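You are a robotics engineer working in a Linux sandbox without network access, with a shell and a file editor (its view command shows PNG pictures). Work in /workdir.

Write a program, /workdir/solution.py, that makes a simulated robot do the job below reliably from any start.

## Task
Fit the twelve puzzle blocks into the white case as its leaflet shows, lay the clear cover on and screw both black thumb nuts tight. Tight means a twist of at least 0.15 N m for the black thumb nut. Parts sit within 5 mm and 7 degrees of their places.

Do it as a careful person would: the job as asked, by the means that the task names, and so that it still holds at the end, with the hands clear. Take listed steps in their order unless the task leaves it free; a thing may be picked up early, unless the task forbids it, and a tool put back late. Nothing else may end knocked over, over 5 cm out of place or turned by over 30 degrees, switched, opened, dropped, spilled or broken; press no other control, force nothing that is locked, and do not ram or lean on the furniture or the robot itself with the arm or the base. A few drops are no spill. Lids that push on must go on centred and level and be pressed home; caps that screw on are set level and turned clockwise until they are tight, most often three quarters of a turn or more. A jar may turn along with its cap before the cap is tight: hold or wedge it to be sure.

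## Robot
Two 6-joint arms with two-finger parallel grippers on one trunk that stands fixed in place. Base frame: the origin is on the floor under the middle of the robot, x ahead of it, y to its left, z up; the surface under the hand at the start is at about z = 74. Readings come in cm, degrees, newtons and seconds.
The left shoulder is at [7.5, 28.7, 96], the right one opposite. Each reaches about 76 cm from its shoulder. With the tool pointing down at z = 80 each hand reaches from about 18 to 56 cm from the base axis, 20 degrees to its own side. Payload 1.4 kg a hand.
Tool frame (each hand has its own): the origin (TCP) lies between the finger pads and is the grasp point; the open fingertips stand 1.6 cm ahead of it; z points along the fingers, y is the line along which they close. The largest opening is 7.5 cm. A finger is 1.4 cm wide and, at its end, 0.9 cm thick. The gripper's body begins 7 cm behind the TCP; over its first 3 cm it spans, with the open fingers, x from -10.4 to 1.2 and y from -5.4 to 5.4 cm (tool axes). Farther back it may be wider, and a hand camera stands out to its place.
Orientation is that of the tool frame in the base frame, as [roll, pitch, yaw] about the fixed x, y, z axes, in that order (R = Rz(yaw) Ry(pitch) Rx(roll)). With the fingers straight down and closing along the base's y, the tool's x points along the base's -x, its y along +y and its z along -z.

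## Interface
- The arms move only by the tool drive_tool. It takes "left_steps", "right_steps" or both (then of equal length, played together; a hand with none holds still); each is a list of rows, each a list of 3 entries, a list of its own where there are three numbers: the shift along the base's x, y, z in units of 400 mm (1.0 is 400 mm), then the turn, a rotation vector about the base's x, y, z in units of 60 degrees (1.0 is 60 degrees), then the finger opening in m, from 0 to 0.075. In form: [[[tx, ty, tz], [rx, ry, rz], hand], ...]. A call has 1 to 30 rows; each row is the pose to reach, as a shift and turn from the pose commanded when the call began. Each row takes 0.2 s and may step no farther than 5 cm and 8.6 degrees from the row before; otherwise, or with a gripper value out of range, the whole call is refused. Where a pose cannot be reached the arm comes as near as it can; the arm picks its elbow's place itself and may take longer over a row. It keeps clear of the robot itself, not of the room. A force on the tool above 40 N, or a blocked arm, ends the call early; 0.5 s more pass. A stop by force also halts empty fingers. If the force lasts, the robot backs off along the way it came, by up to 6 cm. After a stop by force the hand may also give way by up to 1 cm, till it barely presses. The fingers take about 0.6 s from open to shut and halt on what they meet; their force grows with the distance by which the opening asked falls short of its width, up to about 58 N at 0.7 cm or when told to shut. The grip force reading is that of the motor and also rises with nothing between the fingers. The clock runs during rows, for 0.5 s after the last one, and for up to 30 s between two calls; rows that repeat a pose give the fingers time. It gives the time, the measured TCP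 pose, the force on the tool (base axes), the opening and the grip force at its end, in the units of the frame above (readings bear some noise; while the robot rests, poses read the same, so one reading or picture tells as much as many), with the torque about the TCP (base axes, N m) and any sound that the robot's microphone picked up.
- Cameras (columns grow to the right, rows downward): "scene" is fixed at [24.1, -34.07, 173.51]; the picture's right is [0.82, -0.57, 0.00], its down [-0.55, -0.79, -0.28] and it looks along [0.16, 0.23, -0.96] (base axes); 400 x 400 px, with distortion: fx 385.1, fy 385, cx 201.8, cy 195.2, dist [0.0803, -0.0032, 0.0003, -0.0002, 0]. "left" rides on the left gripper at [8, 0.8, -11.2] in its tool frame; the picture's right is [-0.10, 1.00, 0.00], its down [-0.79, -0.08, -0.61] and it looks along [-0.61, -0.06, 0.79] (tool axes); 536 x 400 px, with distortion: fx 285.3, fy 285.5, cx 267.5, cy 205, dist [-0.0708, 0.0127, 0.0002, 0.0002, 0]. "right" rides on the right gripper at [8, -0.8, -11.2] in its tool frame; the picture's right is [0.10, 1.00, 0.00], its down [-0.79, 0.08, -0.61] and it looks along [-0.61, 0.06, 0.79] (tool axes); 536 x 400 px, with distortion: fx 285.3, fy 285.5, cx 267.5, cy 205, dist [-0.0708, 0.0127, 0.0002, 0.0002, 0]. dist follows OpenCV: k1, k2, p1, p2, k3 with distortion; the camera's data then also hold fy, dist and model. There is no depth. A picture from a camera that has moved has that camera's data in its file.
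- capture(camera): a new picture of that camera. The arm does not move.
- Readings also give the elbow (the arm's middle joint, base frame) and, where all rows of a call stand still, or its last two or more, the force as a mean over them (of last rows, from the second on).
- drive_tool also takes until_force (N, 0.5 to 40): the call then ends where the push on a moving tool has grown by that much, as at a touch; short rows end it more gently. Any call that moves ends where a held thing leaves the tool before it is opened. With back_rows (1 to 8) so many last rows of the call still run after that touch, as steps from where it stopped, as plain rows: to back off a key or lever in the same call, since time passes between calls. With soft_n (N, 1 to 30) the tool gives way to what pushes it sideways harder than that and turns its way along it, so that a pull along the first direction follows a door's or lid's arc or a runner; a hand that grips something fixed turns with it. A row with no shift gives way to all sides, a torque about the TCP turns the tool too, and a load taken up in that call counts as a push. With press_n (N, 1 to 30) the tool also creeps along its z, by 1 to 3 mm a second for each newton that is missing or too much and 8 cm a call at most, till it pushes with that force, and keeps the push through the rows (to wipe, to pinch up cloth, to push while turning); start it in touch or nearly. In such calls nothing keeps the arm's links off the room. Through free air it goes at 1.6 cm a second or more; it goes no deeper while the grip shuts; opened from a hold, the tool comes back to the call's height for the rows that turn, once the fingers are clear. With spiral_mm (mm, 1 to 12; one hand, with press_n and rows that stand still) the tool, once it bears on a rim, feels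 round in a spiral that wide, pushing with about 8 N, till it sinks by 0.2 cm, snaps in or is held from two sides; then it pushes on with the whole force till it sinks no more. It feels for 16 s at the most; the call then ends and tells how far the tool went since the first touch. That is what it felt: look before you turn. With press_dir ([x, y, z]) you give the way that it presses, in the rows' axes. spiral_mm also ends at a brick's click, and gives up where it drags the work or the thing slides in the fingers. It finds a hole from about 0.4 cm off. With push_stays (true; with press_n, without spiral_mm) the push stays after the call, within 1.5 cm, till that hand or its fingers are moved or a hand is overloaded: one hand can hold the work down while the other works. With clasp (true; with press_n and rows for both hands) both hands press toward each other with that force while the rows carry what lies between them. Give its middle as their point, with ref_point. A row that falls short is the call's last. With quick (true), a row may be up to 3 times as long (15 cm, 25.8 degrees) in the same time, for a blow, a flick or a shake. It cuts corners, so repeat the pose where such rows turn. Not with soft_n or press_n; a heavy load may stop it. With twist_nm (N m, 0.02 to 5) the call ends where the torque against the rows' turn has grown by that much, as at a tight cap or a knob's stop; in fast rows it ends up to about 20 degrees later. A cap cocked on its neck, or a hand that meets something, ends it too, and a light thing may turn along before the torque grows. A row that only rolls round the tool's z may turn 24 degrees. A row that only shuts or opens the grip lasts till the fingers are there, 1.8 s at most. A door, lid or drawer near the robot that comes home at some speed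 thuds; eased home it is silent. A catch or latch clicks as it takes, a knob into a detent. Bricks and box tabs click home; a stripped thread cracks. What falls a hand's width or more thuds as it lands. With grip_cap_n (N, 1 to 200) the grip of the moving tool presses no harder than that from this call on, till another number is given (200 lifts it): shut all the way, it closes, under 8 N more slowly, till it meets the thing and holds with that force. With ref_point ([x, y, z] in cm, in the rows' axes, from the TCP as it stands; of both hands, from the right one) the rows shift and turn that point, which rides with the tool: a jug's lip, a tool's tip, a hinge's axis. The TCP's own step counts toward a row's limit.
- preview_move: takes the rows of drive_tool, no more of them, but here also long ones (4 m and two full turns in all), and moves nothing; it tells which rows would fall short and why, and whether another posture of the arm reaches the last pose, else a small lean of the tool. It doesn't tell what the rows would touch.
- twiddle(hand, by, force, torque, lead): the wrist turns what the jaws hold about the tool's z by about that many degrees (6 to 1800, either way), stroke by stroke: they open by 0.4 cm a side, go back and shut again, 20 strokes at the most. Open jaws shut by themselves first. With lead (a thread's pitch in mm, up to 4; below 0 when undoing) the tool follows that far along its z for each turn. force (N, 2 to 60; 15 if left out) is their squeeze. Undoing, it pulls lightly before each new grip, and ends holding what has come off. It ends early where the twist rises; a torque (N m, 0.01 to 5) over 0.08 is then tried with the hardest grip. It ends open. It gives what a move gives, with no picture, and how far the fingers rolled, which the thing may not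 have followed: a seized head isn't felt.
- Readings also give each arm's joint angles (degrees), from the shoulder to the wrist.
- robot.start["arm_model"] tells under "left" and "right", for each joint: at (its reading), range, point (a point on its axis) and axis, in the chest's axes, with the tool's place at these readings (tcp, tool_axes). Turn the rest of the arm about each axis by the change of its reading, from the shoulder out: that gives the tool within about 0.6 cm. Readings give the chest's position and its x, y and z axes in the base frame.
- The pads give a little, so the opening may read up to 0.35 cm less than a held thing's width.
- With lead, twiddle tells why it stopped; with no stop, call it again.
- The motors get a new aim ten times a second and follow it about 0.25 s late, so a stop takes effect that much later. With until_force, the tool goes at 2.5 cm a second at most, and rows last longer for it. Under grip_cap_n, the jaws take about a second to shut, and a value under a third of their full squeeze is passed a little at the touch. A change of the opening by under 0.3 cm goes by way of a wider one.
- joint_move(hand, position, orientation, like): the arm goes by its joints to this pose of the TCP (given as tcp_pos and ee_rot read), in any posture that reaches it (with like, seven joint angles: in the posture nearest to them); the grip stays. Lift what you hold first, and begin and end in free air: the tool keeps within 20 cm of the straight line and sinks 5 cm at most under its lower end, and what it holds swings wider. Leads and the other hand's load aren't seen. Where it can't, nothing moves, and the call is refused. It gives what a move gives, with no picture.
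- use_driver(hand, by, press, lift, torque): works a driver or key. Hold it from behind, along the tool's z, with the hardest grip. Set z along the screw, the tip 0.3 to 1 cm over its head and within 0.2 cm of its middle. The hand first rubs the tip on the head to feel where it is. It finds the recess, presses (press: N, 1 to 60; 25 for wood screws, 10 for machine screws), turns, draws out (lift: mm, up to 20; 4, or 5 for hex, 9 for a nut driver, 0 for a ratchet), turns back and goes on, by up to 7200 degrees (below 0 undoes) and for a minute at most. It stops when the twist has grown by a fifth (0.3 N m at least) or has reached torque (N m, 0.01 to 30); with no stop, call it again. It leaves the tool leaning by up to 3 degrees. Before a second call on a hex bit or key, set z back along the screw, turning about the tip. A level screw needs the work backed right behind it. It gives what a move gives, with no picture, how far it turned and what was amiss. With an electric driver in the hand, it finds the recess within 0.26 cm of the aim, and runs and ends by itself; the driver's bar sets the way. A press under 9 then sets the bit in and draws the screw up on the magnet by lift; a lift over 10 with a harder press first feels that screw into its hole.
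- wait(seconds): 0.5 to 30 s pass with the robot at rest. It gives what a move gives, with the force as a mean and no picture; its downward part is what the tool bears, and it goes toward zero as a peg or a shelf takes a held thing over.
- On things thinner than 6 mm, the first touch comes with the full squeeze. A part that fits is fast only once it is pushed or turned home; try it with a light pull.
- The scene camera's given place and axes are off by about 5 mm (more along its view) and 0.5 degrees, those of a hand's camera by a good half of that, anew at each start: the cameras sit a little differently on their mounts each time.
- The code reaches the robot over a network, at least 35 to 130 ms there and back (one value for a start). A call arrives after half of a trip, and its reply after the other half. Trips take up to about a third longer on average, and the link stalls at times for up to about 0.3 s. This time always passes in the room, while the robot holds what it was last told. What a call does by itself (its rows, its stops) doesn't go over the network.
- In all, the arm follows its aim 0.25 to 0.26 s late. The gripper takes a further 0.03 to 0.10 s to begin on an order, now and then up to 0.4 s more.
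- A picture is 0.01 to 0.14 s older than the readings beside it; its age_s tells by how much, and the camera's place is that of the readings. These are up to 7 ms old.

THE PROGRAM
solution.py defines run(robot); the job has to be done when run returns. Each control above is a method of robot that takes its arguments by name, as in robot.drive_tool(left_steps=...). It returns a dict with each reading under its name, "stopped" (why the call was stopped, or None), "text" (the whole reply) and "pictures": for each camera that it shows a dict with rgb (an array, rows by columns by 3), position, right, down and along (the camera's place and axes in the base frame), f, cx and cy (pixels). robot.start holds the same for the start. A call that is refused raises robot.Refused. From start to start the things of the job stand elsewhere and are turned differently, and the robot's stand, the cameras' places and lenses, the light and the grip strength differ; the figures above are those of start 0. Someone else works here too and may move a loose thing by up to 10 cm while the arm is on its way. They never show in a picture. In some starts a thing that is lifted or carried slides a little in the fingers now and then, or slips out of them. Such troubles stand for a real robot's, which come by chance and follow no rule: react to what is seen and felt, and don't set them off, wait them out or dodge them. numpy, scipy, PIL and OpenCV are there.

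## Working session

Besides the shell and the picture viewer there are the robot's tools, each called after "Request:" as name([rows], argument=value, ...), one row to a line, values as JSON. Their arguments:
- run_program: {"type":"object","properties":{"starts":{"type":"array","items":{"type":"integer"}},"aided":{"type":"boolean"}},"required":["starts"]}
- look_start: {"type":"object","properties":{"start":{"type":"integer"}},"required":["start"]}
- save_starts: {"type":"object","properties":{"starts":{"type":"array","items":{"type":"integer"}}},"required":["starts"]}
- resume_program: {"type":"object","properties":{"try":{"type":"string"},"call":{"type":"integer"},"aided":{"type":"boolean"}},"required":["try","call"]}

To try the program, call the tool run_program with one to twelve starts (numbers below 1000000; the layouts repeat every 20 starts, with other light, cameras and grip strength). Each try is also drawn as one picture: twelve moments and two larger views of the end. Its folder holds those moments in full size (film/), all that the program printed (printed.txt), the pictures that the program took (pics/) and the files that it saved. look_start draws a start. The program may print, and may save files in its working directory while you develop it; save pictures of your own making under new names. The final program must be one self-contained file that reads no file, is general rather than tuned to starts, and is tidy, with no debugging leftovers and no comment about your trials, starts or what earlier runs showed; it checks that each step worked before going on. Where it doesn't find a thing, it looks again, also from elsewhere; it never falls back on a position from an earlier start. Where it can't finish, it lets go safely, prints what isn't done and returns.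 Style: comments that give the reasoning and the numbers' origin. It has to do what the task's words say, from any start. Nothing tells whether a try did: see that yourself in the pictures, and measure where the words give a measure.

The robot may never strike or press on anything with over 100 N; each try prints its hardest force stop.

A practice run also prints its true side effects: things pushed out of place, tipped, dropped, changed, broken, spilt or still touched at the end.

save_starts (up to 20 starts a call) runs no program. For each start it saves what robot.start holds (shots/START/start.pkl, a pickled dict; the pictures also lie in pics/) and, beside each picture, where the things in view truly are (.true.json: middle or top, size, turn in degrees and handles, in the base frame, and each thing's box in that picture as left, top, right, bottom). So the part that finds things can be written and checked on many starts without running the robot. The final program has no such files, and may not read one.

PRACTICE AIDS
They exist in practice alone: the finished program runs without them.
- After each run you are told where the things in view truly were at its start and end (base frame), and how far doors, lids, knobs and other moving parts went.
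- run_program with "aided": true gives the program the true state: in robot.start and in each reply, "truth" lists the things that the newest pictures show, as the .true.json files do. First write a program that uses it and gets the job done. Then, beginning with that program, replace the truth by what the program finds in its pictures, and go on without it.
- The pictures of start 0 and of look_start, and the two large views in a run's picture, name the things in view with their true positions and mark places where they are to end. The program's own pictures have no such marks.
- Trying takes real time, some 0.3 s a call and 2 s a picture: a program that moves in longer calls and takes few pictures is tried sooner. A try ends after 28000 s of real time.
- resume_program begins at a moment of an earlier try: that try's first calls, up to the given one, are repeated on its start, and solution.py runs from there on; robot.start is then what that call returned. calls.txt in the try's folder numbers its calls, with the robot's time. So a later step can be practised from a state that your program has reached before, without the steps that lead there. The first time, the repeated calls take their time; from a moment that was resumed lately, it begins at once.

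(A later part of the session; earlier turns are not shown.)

```bash
cd /workdir; cat s/a_geom.py s/b_shapes.py
```

```text
"""Fit twelve puzzle blocks into their case, lay the cover on and screw down two thumb nuts.

The blocks have 1 mm of play, while the arms' readings are off by up to a centimetre and several
degrees. So everything is measured with the hand cameras: the edges of known shapes are fitted to
each picture, and one Kalman filter holds both the poses of the things and the errors of the arms.
Each transfer is planned against a collision model, watched, and checked once it is done.

Units are cm, degrees and newtons; only rotation vectors are in radians. A pose is a 4 x 4 matrix.
"""
import functools
import itertools

import cv2
import numpy as np
from scipy.ndimage import gaussian_filter1d

TABLE = 74.0                        # height of the bench, from the robot's description
UP = np.array([0.0, 0.0, 1.0])
DOWN = np.diag([-1.0, 1.0, -1.0])   # the tool with its fingers straight down


# ------------------------------------------------------------------------------------ geometry

def rx(angle):
    c, s = np.cos(np.radians(angle)), np.sin(np.radians(angle))
    return np.array([[1, 0, 0], [0, c, -s], [0, s, c]])


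def ry(angle):
    c, s = np.cos(np.radians(angle)), np.sin(np.radians(angle))
    return np.array([[c, 0, s], [0, 1, 0], [-s, 0, c]])


def rz(angle):
    c, s = np.cos(np.radians(angle)), np.sin(np.radians(angle))
    return np.array([[c, -s, 0], [s, c, 0], [0, 0, 1]])


def pose(rotation, position):
    T = np.eye(4)
    T[:3, :3], T[:3, 3] = rotation, position
    return T


def level(x, y, z, yaw=0.0):
    return pose(rz(yaw), (x, y, z))


def inverse(T):
    return pose(T[:3, :3].T, -T[:3, 3] @ T[:3, :3])


def apply(T, points):
    return points @ T[:3, :3].T + T[:3, 3]


def shifted(T, shift):
    return pose(T[:3, :3], T[:3, 3] + shift)


def nudged(T, twist):
    """T shifted by twist[:3] and turned about its own origin by twist[3:], in its parent's axes."""
    return pose(cv2.Rodrigues(np.array(twist[3:], float))[0] @ T[:3, :3], T[:3, 3] + twist[:3])


def gap(A, B):
    """The twist that nudges A onto B."""
    R = B[:3, :3] @ A[:3, :3].T
    # OpenCV rounds the tiniest turns to nothing; for those the skew part is exact enough.
    turn = (R - R.T)[[2, 0, 1], [1, 2, 0]] / 2 if R.trace() > 2.9999 else cv2.Rodrigues(R)[0].ravel()
    return np.concatenate([B[:3, 3] - A[:3, 3], turn])


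def distance(A, B):
    return np.linalg.norm(A[:3, 3] - B[:3, 3])


def angle_between(A, B):
    return np.degrees(np.linalg.norm(gap(A, B)[3:]))


def bearing(vector):
    return np.degrees(np.arctan2(vector[1], vector[0]))


def heading(T):
    return bearing(T[:3, 0])


def lean(T):
    return np.degrees(np.arccos(np.clip(T[2, 2], -1, 1)))


def wrap(angle, period=360):
    return (angle + period / 2) % period - period / 2


def unit(vectors):
    return vectors / (np.linalg.norm(vectors, axis=-1, keepdims=True) + 1e-12)


def grid(*axes):
    return np.stack(np.meshgrid(*axes, indexing='ij'), -1).astype(float)


# ---------------------------------------------------------------------------------- kinematics

# Closed form of the chain in robot.start["arm_model"]. The joints are azimuth, shoulder, elbow,
# wrist pitch, wrist yaw and roll. The TCP lies 4.4 cm off the roll axis.
SHOULDERS = {'left': np.array([6.0, 30.0, 96.0]), 'right': np.array([6.0, -30.0, 96.0])}
OFFSET, UPPER_ARM, FOREARM, WRIST, ELBOW_BEND = 2.0, 26.4, 25.224, 7.4, 13.76
TCP_FROM_WRIST = np.array([4.4, 0.0, 16.633])
Q_MIN = np.array([-148.0, -88.0, 20.0, -88.0, -88.0, -118.0])
Q_MAX = np.array([148.0, 118.0, 175.0, 88.0, 88.0, 118.0])


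def link_angles(q):
    return np.radians([q[1], q[1] + q[2] - ELBOW_BEND, q[1] + q[2] + q[3]])


def joint_points(side, q):
    """Where the elbow, the wrist's pitch joint and its yaw joint are."""
    angles, lengths = link_angles(q), np.array([UPPER_ARM, FOREARM, WRIST])
    out, up = OFFSET + np.cumsum(lengths * np.sin(angles)), np.cumsum(lengths * np.cos(angles))
    azimuth = np.radians(q[0])
    return SHOULDERS[side] + np.c_[out * np.cos(azimuth), out * np.sin(azimuth), up]


def forward(side, q):
    R = rz(q[0]) @ ry(q[1] + q[2] + q[3]) @ rx(q[4]) @ rz(q[5])
    return pose(R, joint_points(side, q)[2] + R @ TCP_FROM_WRIST)


def backward(side, T):
    """Joint angles for a tool pose. Beyond reach the elbow comes out straight, under its limit."""
    wrist = T[:3, 3] - T[:3, :3] @ TCP_FROM_WRIST - SHOULDERS[side]
    azimuth = bearing(wrist)
    M = rz(-azimuth) @ T[:3, :3]
    pitch = np.arctan2(M[0, 2], M[2, 2]) % (2 * np.pi)
    out = np.hypot(*wrist[:2]) - OFFSET - WRIST * np.sin(pitch)
    up = wrist[2] - WRIST * np.cos(pitch)
    elbow = np.arccos(np.clip((out ** 2 + up ** 2 - UPPER_ARM ** 2 - FOREARM ** 2)
                              / (2 * UPPER_ARM * FOREARM), -1, 1))
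    shoulder = np.arctan2(out, up) - np.arctan2(FOREARM * np.sin(elbow),
                                                UPPER_ARM + FOREARM * np.cos(elbow))
    shoulder, elbow, pitch = np.degrees([shoulder, elbow, pitch]) + [0, ELBOW_BEND, 0]
    return np.array([azimuth, shoulder, elbow, pitch - shoulder - elbow,
                     np.degrees(np.arcsin(np.clip(-M[1, 2], -1, 1))), bearing([M[1, 1], M[1, 0]])])


def joint_margin(q):
    return np.minimum(q - Q_MIN, Q_MAX - q).min()


def joint_line(side, start, end):
    """Evenly spaced joint angles, about 3 cm or 6 degrees of the tool apart."""
    poses = [forward(side, q) for q in np.linspace(start, end, 5)]
    n = sum(max(distance(a, b) / 3, angle_between(a, b) / 6) for a, b in zip(poses, poses[1:]))
    # The last steps are shorter, or the soft joints would overshoot.
    n = int(n) + 1
    return [start + (end - start) * k / n for k in [*range(1, n), n - 0.4, n - 0.1, n]]


# -------------------------------------------------------------------------------------- shapes
# All sizes were measured in hand camera pictures. A shape's origin is the middle of its underside.

RED, YELLOW, GREEN, BLUE, WHITE, BLACK, GLASS, BENCH, HAND = range(9)
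TINTS = np.array([[190, 50, 38], [200, 160, 30], [75, 145, 35], [35, 85, 165], [200, 197, 192],
                  [40, 40, 40], [130, 135, 110], [185, 168, 143]], float)

# The leaflet's view from above, far row first, and the order of its steps. The blocks go by their
# usual pentomino letters.
LAYOUT = ['IPPYYYYVVV',
          'IPPXYLLLLV',
          'IPXXXFZZLV',
          'ITWXFFFZUU',
          'ITWWNNFZZU',
          'TTTWWNNNUU']
ORDER = 'IPVYXLZFTUNW'
COLOURS = dict(I=RED, Y=RED, F=RED, U=RED, L=YELLOW, T=YELLOW, N=YELLOW,
               P=GREEN, Z=GREEN, W=GREEN, X=BLUE, V=BLUE)
CELL, BLOCK_HEIGHT = 1.6, 1.8
INSET = 0.075       # a block's edge shows this far inside its cells: half the play, and a bevel
CHAMFER = 0.22      # lead-in round a block's underside
FLOOR, WALL, BOSS, STUD_TOP = 0.6, 1.47, 2.45, 3.9      # heights in the case
STUD_X = 9.8
PLATE, HANDLE_TOP = 0.45, 2.22                           # heights on the cover
NUT_RADIUS, NUT_WIDTH, NUT_HEIGHT = 1.27, 2.55, 1.55


def rectangle(x0, x1, y0, y1):
    return np.array([[x0, y0], [x1, y0], [x1, y1], [x0, y1]], float)


def circle(radius, n):
    angles = np.arange(n) * 2 * np.pi / n
    return radius * np.c_[np.cos(angles), np.sin(angles)]


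def prism_edges(outline, bottom, top, colour, rim_only=False):
    """Edges of a prism with an anticlockwise outline (clockwise for a hole).

    An edge is (start, end, the normals of its two faces, the ways across those faces), and a colour.
    """
    edges = []
    points = np.c_[outline, np.zeros(len(outline))]
    for a, b, c in zip(points, np.roll(points, -1, 0), np.roll(points, -2, 0)):
        along, onward = unit(b - a), unit(c - b)
        out = np.cross(along, UP)
        side = (top - bottom) * UP
        edges.append([a + top * UP, b + top * UP, UP, out, -out, -side])
        if not rim_only:
            edges.append([a + bottom * UP, b + bottom * UP, out, -UP, side, -out])
            if onward @ out < 0:
                edges.append([b + bottom * UP, b + top * UP, out, np.cross(onward, UP),
                              -along, onward])
    return [(edge, colour) for edge in edges]


class Shape:
    """Boxes (low and high corner) that hide and hit other things, and edges to fit in pictures."""

    def __init__(self, colour, boxes, edges=(), period=360, is_round=False):
        self.colour, self.period, self.is_round = colour, period, is_round
        self.boxes = np.array(boxes, float)
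        self.edges = np.array([edge for edge, _ in edges]).reshape(-1, 6, 3)
        self.edge_colours = np.array([colour for _, colour in edges])
        self.low, self.high = self.boxes[:, 0].min(0), self.boxes[:, 1].max(0)
        self.radius = np.linalg.norm(np.maximum(-self.low, self.high)[:2])
        if is_round:
            self.radius = self.high[0]
            self.hulls = [np.array([[*p, z] for p in circle(box[1, 0], 16) for z in box[:, 2]])
                          for box in self.boxes]
        else:
            self.hulls = [grid(*box.T).reshape(-1, 3) for box in self.boxes]
        self.corners = np.vstack(self.hulls)

    def distances(self, points):
        """How far points in the shape's own frame are from it; negative inside."""
        middle, half = self.boxes.mean(1), np.diff(self.boxes, axis=1)[:, 0] / 2
        beyond = np.abs(points[:, None] - middle) - half
        if self.is_round:
            beyond[..., 0] = np.linalg.norm(points[:, None, :2], axis=2) - half[:, 0]
            beyond[..., 1] = -np.inf
        return (np.linalg.norm(np.maximum(beyond, 0), axis=2) + np.minimum(beyond.max(2), 0)).min(1)


class Block(Shape):
    def __init__(self, letter):
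        cells = np.array([[column - 4.5, 2.5 - row] for row, line in enumerate(LAYOUT)
                          for column, c in enumerate(line) if c == letter])
        middle = (cells.min(0) + cells.max(0)) / 2
        cells -= middle
        filled = {tuple(cell) for cell in cells}
        self.cells = cells * CELL
        self.home = level(*middle * CELL, FLOOR)        # its place in the case
        self.outline = self.walk_round(filled)
        self.sides = [(np.r_[cell * CELL + (CELL / 2 - 0.05) * out, 0], np.r_[out, 0])
                      for cell in cells for out in np.round(circle(1, 4))
                      if tuple(cell + out) not in filled]
        spans = [(a, b) for a in cells for b in cells if (a <= b).all()
                 and ((cells >= a) & (cells <= b)).all(1).sum() == np.prod(b - a + 1)]
        largest = [(a, b) for a, b in spans
                   if sum((c <= a).all() and (d >= b).all() for c, d in spans) == 1]
        half = CELL / 2 - INSET
        boxes = [[[*(a * CELL - half), CHAMFER], [*(b * CELL + half), BLOCK_HEIGHT]]
                 for a, b in largest]
        period = (90 if filled == {(-y, x) for x, y in filled} else
                  180 if filled == {(-x, -y) for x, y in filled} else 360)
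        colour = COLOURS[letter]
        super().__init__(colour, boxes, prism_edges(self.outline, CHAMFER, BLOCK_HEIGHT, colour),
                         period)

    @staticmethod
    def walk_round(filled):
        ways = {}
        for x, y in filled:
            for dx, dy in (1, 0), (0, 1), (-1, 0), (0, -1):
                if (x + dx, y + dy) not in filled:
                    ways[x + (dx + dy) / 2, y + (dy - dx) / 2] = np.array([-dy, dx])
        point, last, outline = np.array(min(ways)), np.array([0, -1]), []
        for _ in ways:
            way = ways[tuple(point)]
            if (way != last).any():
                inward = np.array([-way[1] - last[1], way[0] + last[0]])
                outline.append(point * CELL + INSET * inward)
            point, last = point + way, way
        return np.array(outline)


def places_for(block):
    """The poses in the case at which a block fills its cells."""
    return [block.home @ level(0, 0, 0, yaw) for yaw in range(0, 360, block.period)]


def case_shape():
    x, y, inner_x, inner_y, bevel = 10.99, 5.55, 8.06, 4.89, 0.17
    boxes = [[[-x, -y, 0], [x, y, FLOOR]]]
    edges = (prism_edges(rectangle(-x, x, -y, y), 0, WALL, WHITE, True)
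             + prism_edges(rectangle(-inner_x, inner_x, -inner_y, inner_y)[::-1], 0, WALL - bevel,
                           WHITE, True))
    for s in -1, 1:
        boxes += [np.sort(np.array(box) * [s, s, 1], axis=0) for box in (
            [[-x, inner_y, 0], [x, y, WALL - bevel]], [[-x, inner_y + 2 * bevel, 0], [x, y, WALL]],
            [[inner_x, -y, 0], [x, y, WALL - bevel]], [[9.11, -3.97, 0], [10.77, 3.97, BOSS]],
            [[STUD_X - 0.3, -0.3, 0], [STUD_X + 0.3, 0.3, STUD_TOP]])]
        edges += prism_edges(s * rectangle(9.11, 10.77, -3.97, 3.97), 0, BOSS, WHITE, True)
    return Shape(WHITE, boxes, edges, 180)


BLOCKS = {letter: Block(letter) for letter in ORDER}
CASE = case_shape()
HANDLE_X, HANDLE_Y = 2.16, 0.67
# The cover's boxes hold only its handle, since the clear plate hides nothing.
COVER = Shape(BLACK, [[[-HANDLE_X, -HANDLE_Y, PLATE], [HANDLE_X, HANDLE_Y, HANDLE_TOP]]],
              prism_edges(rectangle(-HANDLE_X, HANDLE_X, -HANDLE_Y, HANDLE_Y), PLATE, HANDLE_TOP,
                          BLACK)
              + prism_edges(rectangle(-11, 11, -5.4, 5.4), 0.07, PLATE, GLASS), 180)
COVER_PLATE = Shape(GLASS, [[[-11, -5.4, 0], [11, 5.4, PLATE]]])
NUT_DISC = 0.56     # the knurled disc stands on a narrower hub
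NUT = Shape(BLACK, [[[-NUT_RADIUS, -NUT_RADIUS, NUT_DISC], [NUT_RADIUS, NUT_RADIUS, NUT_HEIGHT]]],
            prism_edges(circle(NUT_RADIUS, 24), NUT_DISC, NUT_HEIGHT, BLACK)
            + prism_edges(circle(0.32, 10)[::-1], 0, NUT_HEIGHT, BLACK, True), is_round=True)

# The leaflet is 42 cm wide and leans back by 18 degrees. It is given in that leaning frame, from
# the middle of its foot. Its left and right edges are taken to run on to the wall.
LEAFLET_LEAN = 18
LEAFLET = Shape(WHITE, [[[0, -21, 0], [14, 21, 36]]])
# The bench's frame has its origin level with that foot, 35.5 cm left of the yellow tape: midway
# between the tape and the bench's left edge. The next job's leaflet and parts lie beyond the tape.
TAPE_Y = -35.5
NEXT_LEAFLET = Shape(WHITE, [[[1, -90, 0], [14, -38, 45]]])
ROOM = Shape(BENCH, [[[16, -99, 0], [30, 99, 99]], [[-45, 47, -9], [30, 60, 99]],    # wall, rack
                     [[-35, -99, 0], [16, -38.3, 1.8]], [[-35, -99, 0], [16, -44, 8]]])

# Cross sections of a finger from its tip up: tool z, x from, x to, thickness.
TIP = 1.6
FINGER = np.array([[TIP, -0.49, 0.57, 0.27], [0.54, -1.52, 0.57, 0.47], [-1.12, -2.61, 0.57, 0.75],
                   [-4.06, -4.54, 0.6, 1.97], [-5.2, -5.4, 0.6, 2.4], [-7.0, -6.7, 0.8, 2.4]])
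PALM = np.array([[-9.0, -4.8, -11.0], [0.7, 4.8, -6.3]])


def finger_sections(opening):
    """Corners of the sections in the tool frame, by finger, section and corner."""
    return np.array([[[[x, s * (opening / 2 + y), z] for x in (x0, x1) for y in (0, thickness)]
                      for z, x0, x1, thickness in FINGER] for s in (-1, 1)])
```

```bash
cd /workdir; cat s/c_vision.py
```

```text
# -------------------------------------------------------------------------------------- vision

class View:
    """One picture of a hand camera, with each pixel sorted by its colour."""

    def __init__(self, picture, arm):
        self.arm, self.opening = arm, arm.opening
        self.rgb = picture['rgb']
        self.size = np.array(self.rgb.shape[1::-1])
        self.focal = np.array([picture['f'], picture['fy']])
        self.centre = np.array([picture['cx'], picture['cy']])
        self.lens = np.array(picture['dist'], float)
        self.q = backward(arm.side, read_camera(picture) @ inverse(arm.told_mount))
        # The limits of saturation are those of a pixel that is half paint and half bench; the bench
        # itself stays under 0.4 and yellowish, whatever the colour cast.
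        hue, saturation, value = cv2.split(cv2.cvtColor(self.smooth() / 255, cv2.COLOR_RGB2HSV))
        hue = (hue + 30) % 360 - 30
        self.label = np.where(value < 0.3, BLACK, BENCH).astype(np.uint8)
        for colour, (low, high, least) in enumerate([(-15, 20, 0.52), (30, 62, 0.52),
                                                     (76, 130, 0.44), (195, 240, 0.33)]):
            self.label[(hue > low) & (hue < high) & (saturation > least)
                       & (saturation * value > 0.09)] = colour
        self.tints = TINTS.copy()
        for colour in range(4):
            core = cv2.erode(np.uint8(self.label == colour), np.ones((5, 5))) > 0
            if core.sum() > 100:
                self.tints[colour] = np.median(self.rgb[core], 0)

    def smooth(self):
        return cv2.GaussianBlur(self.rgb.astype(np.float32), (0, 0), 0.7)

    def project(self, points):
        """Pixels of points in the camera's frame, with OpenCV's model of distortion."""
        x = points[..., :2] / np.maximum(points[..., 2:], 1e-3)
        squares = np.minimum(x * x, 2.5)        # the polynomial folds back far outside the picture
        r = squares.sum(-1, keepdims=True)
        k = self.lens
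        return (x * (1 + k[0] * r + k[1] * r * r) + 2 * x[..., :1] * x[..., 1:] * k[2:4]
                + (r + 2 * squares) * k[[3, 2]]) * self.focal + self.centre

    def rays(self, pixels):
        rays = np.c_[(pixels - self.centre) / self.focal, np.ones(len(pixels))]
        for _ in range(4):
            rays[:, :2] += (pixels - self.project(rays)) / self.focal
        return rays

    def gradients(self, points, normals):
        """How many pixels along the normals the points move for each cm in the camera's frame."""
        pixels = self.project(points)
        return np.stack([((self.project(points + step) - pixels) * normals).sum(1) / 1e-3
                         for step in np.eye(3) * 1e-3], 1)

    def labels_at(self, pixels):
        return sample(self.label, pixels, cv2.INTER_NEAREST, HAND)

    def silhouette(self, hulls, grow=0):
        """Mask of convex sets of points in the camera's frame."""
        mask = np.zeros(self.label.shape, np.uint8)
        for hull in hulls:
            if hull[:, 2].min() > 1:
                fill_hull(mask, self.project(hull).clip(-2000, 2000))
        return cv2.dilate(mask, np.ones((2 * grow + 1, 2 * grow + 1))) > 0

    def cover(self, likeness, shape, T):
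        """The sum of a likeness over the silhouette of a shape at a pose in the camera's frame."""
        return likeness[self.silhouette([apply(T, hull) for hull in shape.hulls])].sum()

    def hide_hand(self):
        sections = finger_sections(self.opening)
        hulls = [finger[i:i + 2].reshape(-1, 3) for finger in sections
                 for i in range(len(FINGER) - 1)] + [grid(*PALM.T).reshape(-1, 3)]
        to_camera = inverse(self.arm.mount)
        self.label[self.silhouette([apply(to_camera, hull) for hull in hulls], 2)] = HAND

    def blueness(self):
        rgb = self.smooth() + 1
        return np.log(rgb[..., 2] / rgb[..., 0])

    def likeness(self, colour):
        """Image of how well each pixel suits a colour: 1 yes, -1 no, 0 hidden by the hand."""
        suits = self.label == colour
        if colour > BLUE:
            value, bluer = self.smooth().max(2), self.blueness() - self.arm.bench_blueness
            bench = value[(self.label == BENCH) & (np.abs(bluer) < 0.05)]
            value /= np.percentile(bench, 70) if len(bench) > 2000 else 170
            # White is some 15 % bluer than the beige bench; the floor is too, but far darker.
            # Gloss lifts black to at most half the brightness of the bench.
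            suits = (self.label > BLUE) & ((bluer > 0.08) & (value > 0.75) if colour == WHITE
                                           else value < 0.55)
        return np.where(self.label == HAND, 0, np.where(suits, 1, -1)).astype(np.float32)


def read_camera(picture):
    u, _, vt = np.linalg.svd(np.c_[picture['right'], picture['down'], picture['along']])
    return pose(u @ vt, picture['position'])


def sample(image, pixels, mode=cv2.INTER_LINEAR, outside=0):
    pixels = pixels.astype(np.float32).clip(-1e4, 1e4)
    return cv2.remap(image, pixels[..., 0], pixels[..., 1], mode, borderValue=outside)


def fill_hull(mask, points):
    hull = cv2.convexHull(np.round(points * 8).astype(np.int32))
    cv2.fillConvexPoly(mask, hull, 1, shift=3)


def cast(bodies, rays):
    """Depth and number of the body that each ray hits. A body is a shape and its camera pose."""
    depth, which = np.full(len(rays), np.inf), np.full(len(rays), -1)
    for i, (shape, T) in enumerate(bodies):
        origin, ways = -T[:3, 3] @ T[:3, :3], rays @ T[:3, :3] + 1e-12
        a, b = (shape.low - origin) / ways, (shape.high - origin) / ways
        near = np.nonzero(np.minimum(a, b).max(1) <= np.maximum(a, b).min(1))[0]
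        ways = ways[near]
        for low, high in shape.boxes:
            a, b = (low - origin) / ways, (high - origin) / ways
            enter, leave = np.minimum(a, b), np.maximum(a, b)
            if shape.is_round:
                squared = (ways[:, :2] ** 2).sum(1)
                middle = -ways[:, :2] @ origin[:2] / squared
                chord = middle ** 2 - (origin[:2] @ origin[:2] - high[0] ** 2) / squared
                half = np.sign(chord) * np.sqrt(np.abs(chord))
                enter[:, 0], leave[:, 0] = middle - half, middle + half
            enter = enter.max(1)
            hit = (enter <= leave.min(1)) & (enter > 0) & (enter < depth[near])
            depth[near[hit]], which[near[hit]] = enter[hit], i
    return depth, which


class Edges:
    """Points every 4 pixels along the visible edges of some bodies, and where the picture has them.

    Each point has its body's number, its place in the camera's frame, a normal in the picture that
    points into its face, the offset along it at which an edge was found, and a weight (0: none).
    """

    def __init__(self, view, bodies, screens, up, reach):
        self.view = view
        self.lay_out(bodies, screens, up)
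        self.offset = self.weight = self.telling = None
        if len(self.body):
            self.measure(reach)

    def lay_out(self, bodies, screens, up):
        view = self.view
        body = np.concatenate([np.full(len(s.edges), i) for i, (s, _) in enumerate(bodies)])
        colour = np.concatenate([s.edge_colours for s, _ in bodies])
        curved = np.array([s.is_round for s, _ in bodies])[body]
        edges = np.vstack([s.edges @ T[:3, :3].T + np.outer([1, 1, 0, 0, 0, 0], T[:3, 3])
                           for s, T in bodies])
        # An edge with one face in view is an outline. With two it is a crease, which shows only
        # where one of them faces up into the light and the other does not.
        faces = np.einsum('nfi,ni->nf', edges[:, 2:4], edges[:, 0]) < 0
        upward = edges[:, 2:4] @ up
        crease = faces.all(1)
        second = np.where(crease, upward[:, 1] > upward[:, 0], faces[:, 1])
        inward = np.where(second[:, None], edges[:, 5], edges[:, 4])
        usable = faces.any(1) & (edges[:, :2, 2].max(1) > 4)
        usable &= ~crease | (np.abs(upward[:, 0] - upward[:, 1]) > 0.5) & (colour != GLASS)
        start, span = edges[:, 0], edges[:, 1] - edges[:, 0]
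        middle = start + span / 2
        length = 10 * np.linalg.norm(view.project(middle + span / 10) - view.project(middle), axis=1)
        length = np.clip(length, 1e-3, 400)
        end = np.where(curved, 0, 2.5)          # corners are blurred, so they are left out
        count = np.where(usable, np.ceil((length - 2 * end - 1) / 4), 0).clip(0).astype(int)
        e = np.repeat(np.arange(len(edges)), count)
        k = np.arange(len(e)) - np.repeat(np.cumsum(count) - count, count)
        share = (end[e] + (k + 0.5) / count[e] * (length - 2 * end)[e]) / length[e]
        place = start[e] + span[e] * share[:, None]
        pixel = view.project(place)
        inside = (place[:, 2] > 4) & (pixel > 4).all(1) & (pixel < view.size - 5).all(1)
        e, place, pixel = e[inside], place[inside], pixel[inside]
        self.body = body[e]
        if not len(e):
            return
        normal = unit(view.project(place + 0.01 * unit(span[e])) - pixel)[:, ::-1] * [-1, 1]
        breadth = 100 * ((view.project(place + 0.01 * inward[e]) - pixel) * normal).sum(1)
        normal *= np.sign(breadth + 1e-12)[:, None]
        beside = pixel[:, None] + np.array([0, 2.5, -2.5])[:, None] * normal[:, None]
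        rays = view.rays(beside.reshape(-1, 2))
        rays[::3] = place / place[:, 2:]
        depth, which = (a.reshape(-1, 3) for a in cast(bodies + screens, rays))
        own = which == self.body[:, None]
        clear = depth > place[:, 2:] - 0.03
        keep = clear[:, 0] & (clear | own).all(1) & (own[:, 2] | ~crease[e])
        keep &= (view.labels_at(beside) != HAND).all(1)
        keep &= (np.abs(breadth) > 4) | (colour[e] == GLASS)        # or it blurs into the next edge
        behind = np.array([s.colour for s, _ in bodies + screens] + [BENCH])[which[:, 2]]
        # The clear plate shows only against the bench, and a colour against itself only as a lit
        # face against a shaded one.
        keep &= (colour[e] != GLASS) | (which[:, 1:] < 0).all(1)
        keep &= (colour[e] != behind) | (np.where(second, upward[:, 1], upward[:, 0])[e] > 0.7)
        self.body, self.place, self.pixel, self.normal, self.colour, self.behind = (
            a[keep] for a in (self.body, place, pixel, normal, colour[e], behind))

    def measure(self, reach):
        view, colour, behind = self.view, self.colour, self.behind
        steps = np.arange(-reach - 3, reach + 3.01, 0.5)
        line = self.pixel[:, None] + steps[None, :, None] * self.normal[:, None]
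        across = self.normal[:, None, ::-1] * [-1, 1]
        rgb = view.rgb.astype(np.float32)
        profile = sum(sample(rgb, line + k * across) for k in (-1.2, 0, 1.2)) / 3
        # Each edge is sought in a mix of the channels that rises toward its face. For paint that
        # is the part of its colour which the background lacks, so shadows make no edge.
        tint, other = view.tints[colour], unit(view.tints[behind])
        mix = tint - (tint * other).sum(1, keepdims=True) * other
        mix[colour == WHITE] = np.where((behind == BLUE)[colour == WHITE, None], [1, 0, 0], UP)
        mix[colour == BLACK] = -1
        mix[colour == GLASS] = [-1, 0.9, 0]
        alike = (colour == behind) & (colour != WHITE)
        mix[alike] = tint[alike]
        rise = 2 * gaussian_filter1d(np.einsum('nsc,nc->ns', profile, unit(mix)), 1.2, order=1)
        k = np.arange(5, len(steps) - 5)
        labels, value = view.labels_at(line), profile.max(2)
        inner, outer = labels[:, k + 5], labels[:, k - 5]
        colour, behind, alike = colour[:, None], behind[:, None], alike[:, None]
        fits = np.select(
            [colour <= BLUE, colour == WHITE, colour == GLASS],
            [(inner == colour) & ((outer == colour) == alike),
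             (inner == BENCH) & ((outer > BLUE) | (behind <= BLUE)),
             (inner == BENCH) & (outer == BENCH)],
            (inner > BLUE) & np.where(alike, value[:, k + 5] < 120,
                                      value[:, k + 5] < 0.7 * value[:, k - 5]))
        peak = (rise[:, k] >= rise[:, k - 1]) & (rise[:, k] > rise[:, k + 1]) & (rise[:, k] > 2.5)
        score = np.where(peak & fits & (inner != HAND) & (outer != HAND),
                         np.sqrt(np.abs(rise[:, k])) * np.exp(-0.5 * (steps[k] / reach) ** 2), 0)
        rows, best = np.arange(len(score)), k[score.argmax(1)]
        self.offset = steps[best] + 0.5 * vertex(*(rise[rows, best + i] for i in (-1, 0, 1)))
        self.weight = (score.max(1) > 0) * np.clip(rise[rows, best] / 8, 0, 1)
        # A point that is not found speaks against its body, unless it cannot be expected to show:
        # a crease, the clear plate, or black on black.
        middle = len(steps) // 2
        self.telling = ~alike[:, 0] & ((self.weight > 0) | (self.colour != GLASS) & (
            (self.colour != BLACK) | (value[:, middle - 8:middle + 8].max(1) > 90)))


def vertex(before, at, after):
    """Where the parabola through three samples peaks, in steps from the middle one."""
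    return 0.5 * np.clip((before - after) / np.minimum(before - 2 * at + after, -1e-6), -1, 1)


def fit_mount(views, told):
    """The camera's true pose on the gripper, from the outline of the empty fingers.

    It is told some 3 mm off, which would go straight into every grasp.
    """
    chain = np.array([[-3.88, 0, -3.06], [-1.52, 0, 0.54], [-0.49, 0, TIP], [0.57, 0, TIP],
                      [0.57, 0.27, TIP], [0.57, 0.75, -1.12], [0.6, 1.97, -4.06]])
    outline = np.vstack([np.hstack([a + (b - a) * (np.arange(n)[:, None] + 0.5) / n,
                                    np.tile(b - a, (n, 1))])
                         for a, b, n in zip(chain, chain[1:], (10, 3, 2, 1, 10, 10))])

    def outline_in(view, mount):
        points = np.vstack([(outline[:, :3] + [0, view.opening / 2, 0]) * [1, s, 1] for s in (1, -1)])
        ways = np.vstack([outline[:, 3:] * [s, 1, s] for s in (1, -1)])
        points, ways = apply(inverse(mount), points), ways @ mount[:3, :3]
        pixels = view.project(points)
        return points, pixels, unit(view.project(points + 0.01 * ways) - pixels)[:, ::-1] * [-1, 1]

    shifts = grid(*[np.arange(-1.05, 1.06, 0.15)] * 3).reshape(-1, 3)
    score = -0.02 * len(views) * (shifts ** 2).sum(1)
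    for view in views:
        points, _, normals = outline_in(view, told)
        pixels = view.project(points - (shifts @ told[:3, :3])[:, None])
        dark = np.float32(view.label == BLACK)
        score += (sample(dark, pixels + 2.5 * normals) - sample(dark, pixels - 2.5 * normals)).mean(1)
    # Unknowns: the mount's twist, and how far blur makes dark things look thinner (pixels).
    x = np.r_[shifts[score.argmax()], np.zeros(4)]
    prior = np.diag(np.array([0.3, 0.3, 0.3, 0.005, 0.005, 0.005, 0.3]) ** -2.0)
    for reach in 6, 4, 3, 2, 2:
        mount, H, b = nudged(told, x[:6]), prior.copy(), -prior @ x
        for view in views:
            points, pixels, normals = outline_in(view, mount)
            steps = np.arange(-reach - 3, reach + 3.01, 0.5)
            value = sample(np.float32(view.rgb.max(2)),
                           pixels[:, None] + steps[None, :, None] * normals[:, None])
            fall = -2 * gaussian_filter1d(value, 1.0, order=1)
            rows, best = np.arange(len(fall)), 6 + fall[:, 6:-6].argmax(1)
            offset = steps[best] + 0.5 * vertex(*(fall[rows, best + i] for i in (-1, 0, 1))) - x[6]
            weight = ((fall[rows, best] > 12) & (value[rows, best + 5] < 80)) \
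                / (1 + (offset / (0.3 * reach)) ** 2)
            g = view.gradients(points, normals) @ mount[:3, :3].T
            J = np.c_[-g, -np.cross(points @ mount[:3, :3].T, g), np.ones(len(g))]
            H, b = H + J.T @ (weight[:, None] * J), b + J.T @ (weight * offset)
        x = x + np.linalg.solve(H, b)
    return nudged(told, x[:6])


def find_bench(views, case):
    """The frames of the leaflet and of the bench, from the white paper and the yellow tape."""
    slope = ry(LEAFLET_LEAN)[:, 2]

    def contrast(mask_of, inside, outside):
        total = 0
        for view in views:
            to_camera = inverse(view.arm.true_pose(view.q, view.arm.errors) @ view.arm.mount)
            mask = np.float32(np.where(view.label == HAND, np.nan, mask_of(view)))
            a, b = (sample(mask, view.project(apply(to_camera, np.hstack(points))), outside=np.nan)
                    for points in (inside, outside))
            total = total + np.nansum(a - b, 1)
        return total

    def white(view):
        return view.blueness() > view.arm.bench_blueness + 0.07

    xs, ys = case[0, 3] + np.arange(16, 33, 0.2), case[1, 3] + np.arange(-14, 14, 0.2)
    foot = grid(xs, case[1, 3] + np.arange(-14, 15), [TABLE])[:, :, 0]
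    x = xs[contrast(white, [foot + (0.5 + d) * slope for d in (0.4, 1, 2)],
                    [foot - [d, 0, 0] for d in (0.4, 1, 2)]).argmax()]
    middle = grid([x], ys, [TABLE])[0] + np.arange(1, 16, 0.5)[:, None] * slope
    y = ys[contrast(white, [middle + [0, d, 0] for d in (20, 20.6, -20, -20.6)],
                    [middle + [0, d, 0] for d in (22, 21.4, -22, -21.4)]).argmax()]
    ys = y + np.arange(-8, 8, 0.2)
    tape = grid(x + np.arange(-32, 8, 0.5), ys + TAPE_Y, [TABLE])[:, :, 0].swapaxes(0, 1)
    middle = ys[contrast(lambda view: view.label == YELLOW, [tape + [0, d, 0] for d in (0.3, -0.3)],
                         [tape + [0, d, 0] for d in (1.3, -1.3)]).argmax()]
    return level(x, y, TABLE), level(x, middle, TABLE)


def match(view, camera, likeness, shapes, middle, reach, pixel_size):
    """The best (score up to 1, shape, pose) for some shapes lying flat within reach of middle.

    The picture is laid onto the plane of the shapes' tops and compared with their silhouettes:
    the inside has to have the colour, and a band of 3 pixels round it should not.
    """
    eye, plane = camera[:3, 3], middle[2] + min(shapes[0].high[2], BLOCK_HEIGHT)
    half = int((max(shape.radius for shape in shapes) + 2.5) / pixel_size)
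    slack = int(reach / pixel_size)
    axis = np.arange(-half - slack, half + slack + 1) * pixel_size
    points = grid(middle[0] + axis, middle[1] + axis, [plane])[:, :, 0]
    patch = sample(likeness, view.project(apply(inverse(camera), points)))
    band = cv2.getStructuringElement(cv2.MORPH_ELLIPSE, (7, 7))

    def place(shape, yaw):
        T, mask = level(*middle, yaw), np.zeros((2 * half + 1,) * 2, np.uint8)
        for hull in shape.hulls:
            rays = apply(T, hull) - eye
            spots = eye + rays * (plane - eye[2]) / rays[:, 2:] - middle
            fill_hull(mask, spots[:, 1::-1] / pixel_size + half)
        template = np.float32(1.5 * mask - 0.5 * cv2.dilate(mask, band))
        scores = cv2.matchTemplate(patch, template / np.abs(template).sum(), cv2.TM_CCORR)
        _, score, _, (j, i) = cv2.minMaxLoc(scores)
        return score, shape, shifted(T, [(i - slack) * pixel_size, (j - slack) * pixel_size, 0])

    def best(tries):
        return max((place(*pair) for pair in tries), key=lambda hit: hit[0])

    def turned(shape):
        if shape.is_round:
            return place(shape, 0)
        step = 6 if shape is CASE else 18
        yaw = heading(best((shape, yaw) for yaw in range(0, shape.period, step))[2])
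        return best((shape, yaw + step * k / 4) for k in range(-2, 3))

    return max(map(turned, shapes), key=lambda hit: hit[0])


def climb(score, steps):
    """The arguments, round zero, with the best score: a random search in shrinking steps."""
    random, best = np.random.default_rng(0), np.zeros(len(steps))
    top = score(*best)
    for scale in np.geomspace(1.5, 0.05, 200 * len(steps)):
        guess = best + scale * random.normal(0, steps)
        found = score(*guess)
        if found > top:
            top, best = found, guess
    return best


def blobs(view, camera, mask, height, whole_only):
    """Middles (on the plane at that height) and areas in cm^2 of the patches in a mask."""
    count, numbers, stats, middles = cv2.connectedComponentsWithStats(np.uint8(mask))
    rim = cv2.dilate(np.uint8(view.label == HAND), np.ones((3, 3)), borderValue=1) > 0
    cut = set(numbers[rim].tolist()) if whole_only else ()
    for number, area, pixel in zip(range(count), stats[:, cv2.CC_STAT_AREA], middles):
        if number and area > 40 and number not in cut:
            ray = camera[:3, :3] @ view.rays(pixel[None])[0]
            # Flatter than 22 degrees, the sides of a thing hide too much of its outline.
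            if unit(ray)[2] < -0.37:
                depth = (height - camera[2, 3]) / ray[2]
                yield camera[:3, 3] + depth * ray, area * (depth / view.focal[0]) ** 2 / -ray[2]
```

```bash
cd /workdir; cat s/d_world.py
```

```text
# ------------------------------------------------------------------------ what is known, and how well

class Thing:
    def __init__(self, name, shape, slot):
        self.name, self.shape, self.slot = name, shape, slot
        self.local = None       # pose in the base frame or, while it is held, in the tool frame
        self.holder = None
        self.sure = False       # it was where expected in the last picture that should show it
        self.flat = True        # known to lie level on what carries it
        self.in_case = False
        self.seen_in = None     # the last picture that showed it well

    @property
    def pose(self):
        return self.holder.pose @ self.local if self.holder else self.local


class World:
    """Kalman filter over the errors of both arms and the poses of all things."""

    def __init__(self, arms):
        self.arms = arms
        shapes = {**BLOCKS, 'case': CASE, 'cover': COVER, 'first nut': NUT, 'second nut': NUT}
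        n = len(Arm.SPREAD)
        for i, arm in enumerate(arms):
            arm.slot = slice(i * n, (i + 1) * n)
        self.things = {name: Thing(name, shape, slice(2 * n + 6 * i, 2 * n + 6 * i + 6))
                       for i, (name, shape) in enumerate(shapes.items())}
        self.case, self.cover = self.things['case'], self.things['cover']
        self.nuts = [thing for thing in self.things.values() if thing.shape is NUT]
        self.leaflet = self.bench = None
        self.P = np.diag(np.concatenate([Arm.SPREAD] * 2 + [np.zeros(6)] * len(shapes)) ** 2)

    def known(self):
        return [thing for thing in self.things.values() if thing.local is not None]

    def fixtures(self):
        if self.bench is None:
            return []
        leaning = pose(ry(LEAFLET_LEAN), 0)
        return [(LEAFLET, self.leaflet @ leaning), (NEXT_LEAFLET, self.bench @ leaning),
                (ROOM, self.bench)]

    def change(self, x):
        for arm in self.arms:
            arm.errors += x[arm.slot]
        for thing in self.known():
            thing.local = nudged(thing.local, x[thing.slot])

    def reset(self, thing, local, shift, turn, flat=True):
        """Starts a thing afresh at a pose that is good to about that shift and turn."""
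        thing.local, thing.flat = local, flat
        self.P[thing.slot], self.P[:, thing.slot] = 0, 0
        self.disturb(thing, shift, turn)

    def refind(self, thing, local):
        """Starts a thing afresh where a search has found it. Near the case it may lie askew."""
        if thing.holder:
            self.reset(thing, local, 0.2, 5, flat=False)
        elif thing is self.case:
            for other in self.loose():
                if other.in_case:
                    other.local = local @ inverse(thing.local) @ other.local
            thing.local = local
            self.disturb(thing, 3, 15)
        elif self.near_case(local[:3, 3]):
            self.reset(thing, local, 0.7, 10, flat=False)
        else:
            self.reset(thing, local, 3, 15)

    def put_in_case(self, thing, place, shift, turn):
        """Starts a thing afresh at a place in the case, whose errors it then shares."""
        thing.holder, thing.in_case = None, True
        self.reset(thing, self.case.local @ place, 0, 0, flat=False)
        link = self.carried(thing)
        self.P[thing.slot] = link @ self.P[self.case.slot]
        self.P[:, thing.slot] = self.P[:, self.case.slot] @ link.T
        self.disturb(thing, shift, turn)

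    def screwed(self, nut, depth):
        """A nut has been turned by as much as takes it that far down, if it has followed."""
        nut.local = shifted(nut.local, -depth * UP)
        self.P[nut.slot, nut.slot][2, 2] += depth ** 2

    def carried(self, thing):
        """How a twist of the case moves a thing in it."""
        link = np.eye(6)
        link[:3, 3:] = np.cross((thing.local - self.case.local)[:3, 3], np.eye(3))
        return link

    def freedom(self, thing):
        """The ways in which a thing can move, as columns of twists over the whole state."""
        G = np.zeros((len(self.P), 6))
        G[thing.slot] = np.eye(6)
        if thing is self.case:
            for other in self.known():
                if other.in_case and not other.holder:
                    G[other.slot] = self.carried(other)
        return G * ([1, 1, 0, 0, 0, not thing.shape.is_round] if thing.flat else 1)

    def disturb(self, thing, shift, turn):
        G = self.freedom(thing) * np.repeat([shift, np.radians(turn)], 3)
        self.P += G @ G.T

    def arm_moved(self, arm, q):
        """What the arm's error model misses stays the same only over some 15 degrees of travel."""
        kept = 0.9 * np.exp(-np.linalg.norm(q - arm.q_seen) / 15)
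        arm.q_seen = q
        rest = slice(arm.slot.stop - 6, arm.slot.stop)
        arm.errors[-6:] *= kept
        self.P[rest] *= kept
        self.P[:, rest] *= kept
        self.P[rest, rest] += np.diag((1 - kept ** 2) * Arm.SPREAD[-6:] ** 2)

    def take_survey(self, views):
        """First goes by the things' patches of colour alone, which is good to a few pixels.

        Edges are far better, but with the arms still unknown they would be taken for one another.
        """
        for view in views:
            self.arm_moved(view.arm, view.q)
            fit = Fit(self, view)
            fit.take_finds(self.search(view, fit), rough=True)
            fit.commit()
        self.P *= 4
        for view in views:
            self.observe(view)

    def observe(self, view):
        """Takes in a picture by its edges, and searches it for things that are not in their places."""
        arm = view.arm
        self.arm_moved(arm, view.q)
        fit = Fit(self, view)
        fit.follow_edges((8, 5, 3, 2))
        # When most things seem to have moved, it is the arm that is not where it was thought.
        missed = [thing for thing in fit.missed if thing.sure and not thing.holder]
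        if len(missed) > max(1, len([thing for thing in fit.confirmed if not thing.holder])):
            self.P[arm.slot, arm.slot] += np.diag(0.3 * Arm.SPREAD) ** 2
            fit.confirmed, fit.missed, fit.x[:] = [], self.loose(), 0
            fit = self.try_finds(fit, self.search(view, fit), rough=True)
        found = self.search(view, fit)
        for thing in fit.missed:
            if thing.holder:
                found[thing] = self.search_in_hand(view, fit, thing)
        if found:
            fit = self.try_finds(fit, found)
        fit.commit()

    def try_finds(self, fit, found, rough=False):
        """The fit with those finds that the edges bear out."""
        P, before = self.P.copy(), {thing: (thing.local, thing.flat) for thing in self.things.values()}
        while True:
            trial = Fit(self, fit.view)
            trial.x[:] = fit.x
            trial.take_finds(found, rough)
            trial.follow_edges((10, 7, 5, 3, 2))
            wrong = [thing for thing in trial.fresh if thing not in trial.confirmed]
            if not wrong:
                return trial
            self.P = P.copy()
            for thing, (local, flat) in before.items():
                thing.local, thing.flat = local, flat
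            found = {thing: T for thing, T in found.items() if thing not in wrong}

    def loose(self):
        return [thing for thing in self.things.values() if not thing.holder]

    def near_case(self, point, beyond=3.0):
        return self.bench is not None and (
            np.abs(apply(inverse(self.case.local), point))[:2] < CASE.high[:2] + beyond).all()

    def within_bench(self, point):
        if self.bench is None:
            return 15 < point[0] < 85 and abs(point[1]) < 55
        x, y, _ = point - self.bench[:3, 3]
        return -38 < x < 17 and abs(y) < 40 and not (x > 1 and abs(point[1] - self.leaflet[1, 3]) < 20)

    def search(self, view, fit):
        """Looks all over a picture for unconfirmed things; gives a rough pose for each that is there."""
        camera, best = fit.camera(), {}
        # A thing that is trusted to be elsewhere needs a clear match, and is not sought in the case.
        wanted = {thing: 0.82 if fit.trusts(thing) else 0.55 if thing is self.case else 0.68
                  for thing in self.loose() if thing not in fit.confirmed
                  and not (fit.trusts(thing) and (thing.in_case or thing.shape.colour > BLUE))}
        for colour in {thing.shape.colour for thing in wanted}:
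            likeness = fit.unexplained(colour)
            shapes = list(dict.fromkeys(thing.shape for thing in self.loose()
                                        if thing.shape.colour == colour and thing not in fit.confirmed))
            if colour == WHITE:
                hits = [match(view, camera, likeness, shapes, np.array([38, 0, TABLE]), 24, 0.4)]
            else:
                # Part of the handle would pass for a nut, so black patches count only whole.
                hits = [match(view, camera, likeness, shapes, np.r_[middle[:2], TABLE + height], 2, 0.2)
                        for middle, area in blobs(view, camera, likeness > 0, TABLE + 1, colour == BLACK)
                        if 4 < area < 60 and self.within_bench(middle)
                        for height in ((0, FLOOR, BOSS) if self.near_case(middle) else (0,))]
            for score, shape, T in sorted(hits, key=lambda hit: -hit[0]):
                owners = [t for t in wanted if t.shape is shape and t not in best and score > wanted[t]]
                if owners and all(distance(other, T) > 2.3 for other in best.values()):
                    best[min(owners, key=lambda t: 6 if t.local is None else distance(t.local, T))] = T
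        return best

    @staticmethod
    def search_in_hand(view, fit, thing):
        """A rough pose for a thing that has slid or swung between the pads."""
        likeness, to_camera = fit.unexplained(thing.shape.colour), inverse(view.arm.mount)

        def slid(x, z, turn):
            return pose(ry(turn), (x, 0, z + TIP)) @ shifted(thing.local, -TIP * UP)

        return slid(*climb(lambda *slide: view.cover(likeness, thing.shape, to_camera @ slid(*slide)),
                           [0.5, 0.3, 15]))


class Fit:
    """The update of the filter by one picture: x is the change to the state, found by iterating."""

    def __init__(self, world, view):
        self.world, self.view, self.arm = world, view, view.arm
        self.x = np.zeros(len(world.P))
        self.confirmed, self.missed, self.fresh = [], [], []
        self.solution = None

    def tool(self, step=0):
        return self.arm.true_pose(self.view.q, self.arm.errors + self.x[self.arm.slot] + step)

    def camera(self):
        return self.tool() @ self.arm.mount

    def in_camera(self, thing, camera):
        frame = self.arm.mount if thing.holder else camera
        return inverse(frame) @ nudged(thing.local, self.x[thing.slot])

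    def bodies(self):
        """The things that may be in the picture, and their poses in the camera's frame."""
        camera, near = self.camera(), {}
        for thing in self.world.known():
            if thing.holder in (None, self.arm):
                T = self.in_camera(thing, camera)
                room = T[2, 3] + 2 * thing.shape.radius + 3 * (thing.shape is COVER) * thing.shape.radius
                if abs(T[0, 3]) < 1.1 * room and abs(T[1, 3]) < 0.8 * room and T[2, 3] < 65:
                    near[thing] = T
        return near

    def solve(self, near, body, place, normal, offset, weight, scale):
        """One Gauss-Newton step on offsets in the picture that are good to about scale pixels."""
        world, arm = self.world, self.arm
        tool = self.tool()
        camera = tool @ arm.mount
        g = self.view.gradients(place, normal) @ camera[:3, :3].T
        lever = place @ camera[:3, :3].T
        by_errors = np.array([gap(camera, self.tool(step) @ arm.mount) * 1e4
                              for step in np.eye(len(arm.errors)) * 1e-4]).T
        J = np.zeros((len(g), len(self.x)))
        J[:, arm.slot] = -np.c_[g, np.cross(lever, g)] @ by_errors
        for i, (thing, T) in enumerate(near.items()):
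            own = body == i
            axes = tool[:3, :3] if thing.holder else np.eye(3)
            moment = np.cross(lever[own] - camera[:3, :3] @ T[:3, 3], g[own])
            J[own, thing.slot] = np.c_[g[own] @ axes, moment @ axes]
            if thing.holder:
                J[own, arm.slot] = 0
        # Any thing may have been bumped or have slid in the fingers. Each is first allowed a jump;
        # that allowance then shrinks to the jump that the edges really ask for, mostly to nothing.
        G = np.hstack([world.freedom(thing) * np.repeat([1, 1 / thing.shape.radius], 3)
                       for thing in near])
        jump = np.full(len(near), 0.3)
        used = np.nonzero(J.any(0))[0]
        J, target, residual = J[:, used], offset + J @ self.x, offset
        for i in range(7):
            w = weight / (0.6 * scale) ** 2 / (1 + (residual / (scale * (0.8 if i < 2 else 0.4))) ** 2) ** 2
            H, spread = J.T @ (w[:, None] * J), np.repeat(jump ** 2, 6)
            P = world.P + (G * spread) @ G.T
            gain = np.linalg.inv(np.eye(len(used)) + H @ P[np.ix_(used, used)])
            pull = gain @ (J.T @ (w * target))
            self.x = P[:, used] @ pull
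            residual = target - J @ self.x[used]
            jump = np.sqrt(0.01 ** 2 + ((spread * (pull @ G[used])).reshape(-1, 6) ** 2).sum(1) / 2)
        self.solution = P - P[:, used] @ gain @ H @ P[used]
        return residual

    def trusts(self, thing):
        return thing in self.confirmed or thing.sure and thing not in self.missed

    def unexplained(self, colour):
        """The likeness to a colour, with the trusted things of that colour blanked out."""
        likeness = self.view.likeness(colour)
        likeness[self.view.silhouette([apply(T, hull) for thing, T in self.bodies().items()
                                       if thing.shape.colour == colour and self.trusts(thing)
                                       for hull in thing.shape.hulls], 3)] = 0
        return likeness

    def take_finds(self, found, rough=False):
        """Brings the state to where a search has found things. Rough: rather by moving the arm."""
        world, camera, again = self.world, self.camera(), {}
        for thing, T in found.items():
            if not thing.holder:
                like = -90 if thing.local is None else heading(thing.local)
                turn = like - heading(T)
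                T = T @ level(0, 0, 0, turn if thing.shape.is_round else
                              turn - wrap(turn, thing.shape.period))
                again[thing] = inverse(camera) @ T
            if not (rough and thing.local is not None and distance(T, thing.local) < 10
                    and angle_between(T, thing.local) < 30):
                self.fresh.append(thing)
                world.refind(thing, T)
                self.x[thing.slot] = 0
        if not rough or not again:
            return
        # The corners of each find are drawn to the pixels at which they were found.
        corners = [np.repeat(grid(*np.c_[t.shape.low, t.shape.high]).reshape(-1, 3), 2, 0) for t in again]
        goal = np.vstack([self.view.project(apply(T, c)) for T, c in zip(again.values(), corners)])
        body, normal = np.repeat(np.arange(len(again)), 16), np.tile(np.eye(2), (8 * len(again), 1))
        for scale in 80, 30, 15, 15:
            camera = self.camera()
            near = {thing: self.in_camera(thing, camera) for thing in again}
            place = np.vstack([apply(T, c) for T, c in zip(near.values(), corners)])
            offset = ((goal - self.view.project(place)) * normal).sum(1)
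            self.solve(near, body, place, normal, offset, np.full(len(body), (scale / 15) ** 2), scale)

    def follow_edges(self, reaches):
        """Fits all edges, seeking ever nearer, and sorts the things into confirmed and missed."""
        self.missed = []
        for reach in reaches:
            near = self.bodies()
            if not near:
                return
            camera = self.camera()
            edges = Edges(self.view, [(thing.shape, T) for thing, T in near.items()],
                          [(shape, inverse(camera) @ T) for shape, T in self.world.fixtures()[:2]],
                          camera[2, :3], reach)
            if not len(edges.body):
                return
            data = edges.body, edges.place, edges.normal, edges.offset
            residual = self.solve(near, *data, edges.weight, reach)
        good = (edges.weight > 0) & (np.abs(residual) < 1.5)
        self.confirmed, self.support = [], {}
        for i, thing in enumerate(near):
            own = (edges.body == i) & edges.telling
            if own.sum() >= 10:
                self.support[thing] = good[own].mean(), own.sum()
                needed = 0.75 if thing in self.fresh and thing.shape.radius < 10 else 0.6
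                (self.confirmed if good[own].mean() > needed else self.missed).append(thing)
        doubtful = [i for i, thing in enumerate(near) if thing not in self.confirmed]
        weight = edges.weight * ~np.isin(edges.body, doubtful)
        if weight.any():
            edges.offset[:] = residual
            self.solve(near, *data, weight, reach)
        else:
            self.x[:], self.solution = 0, None

    def commit(self):
        world = self.world
        if self.solution is not None:
            world.P = (self.solution + self.solution.T) / 2
            world.change(self.x)
        for thing in self.confirmed:
            thing.sure, thing.seen_in = True, self.view
        for thing in self.missed:
            thing.sure = False
        for thing in self.fresh:
            thing.in_case = (thing is not world.case and not thing.holder
                             and world.near_case(thing.local[:3, 3], 0))
```

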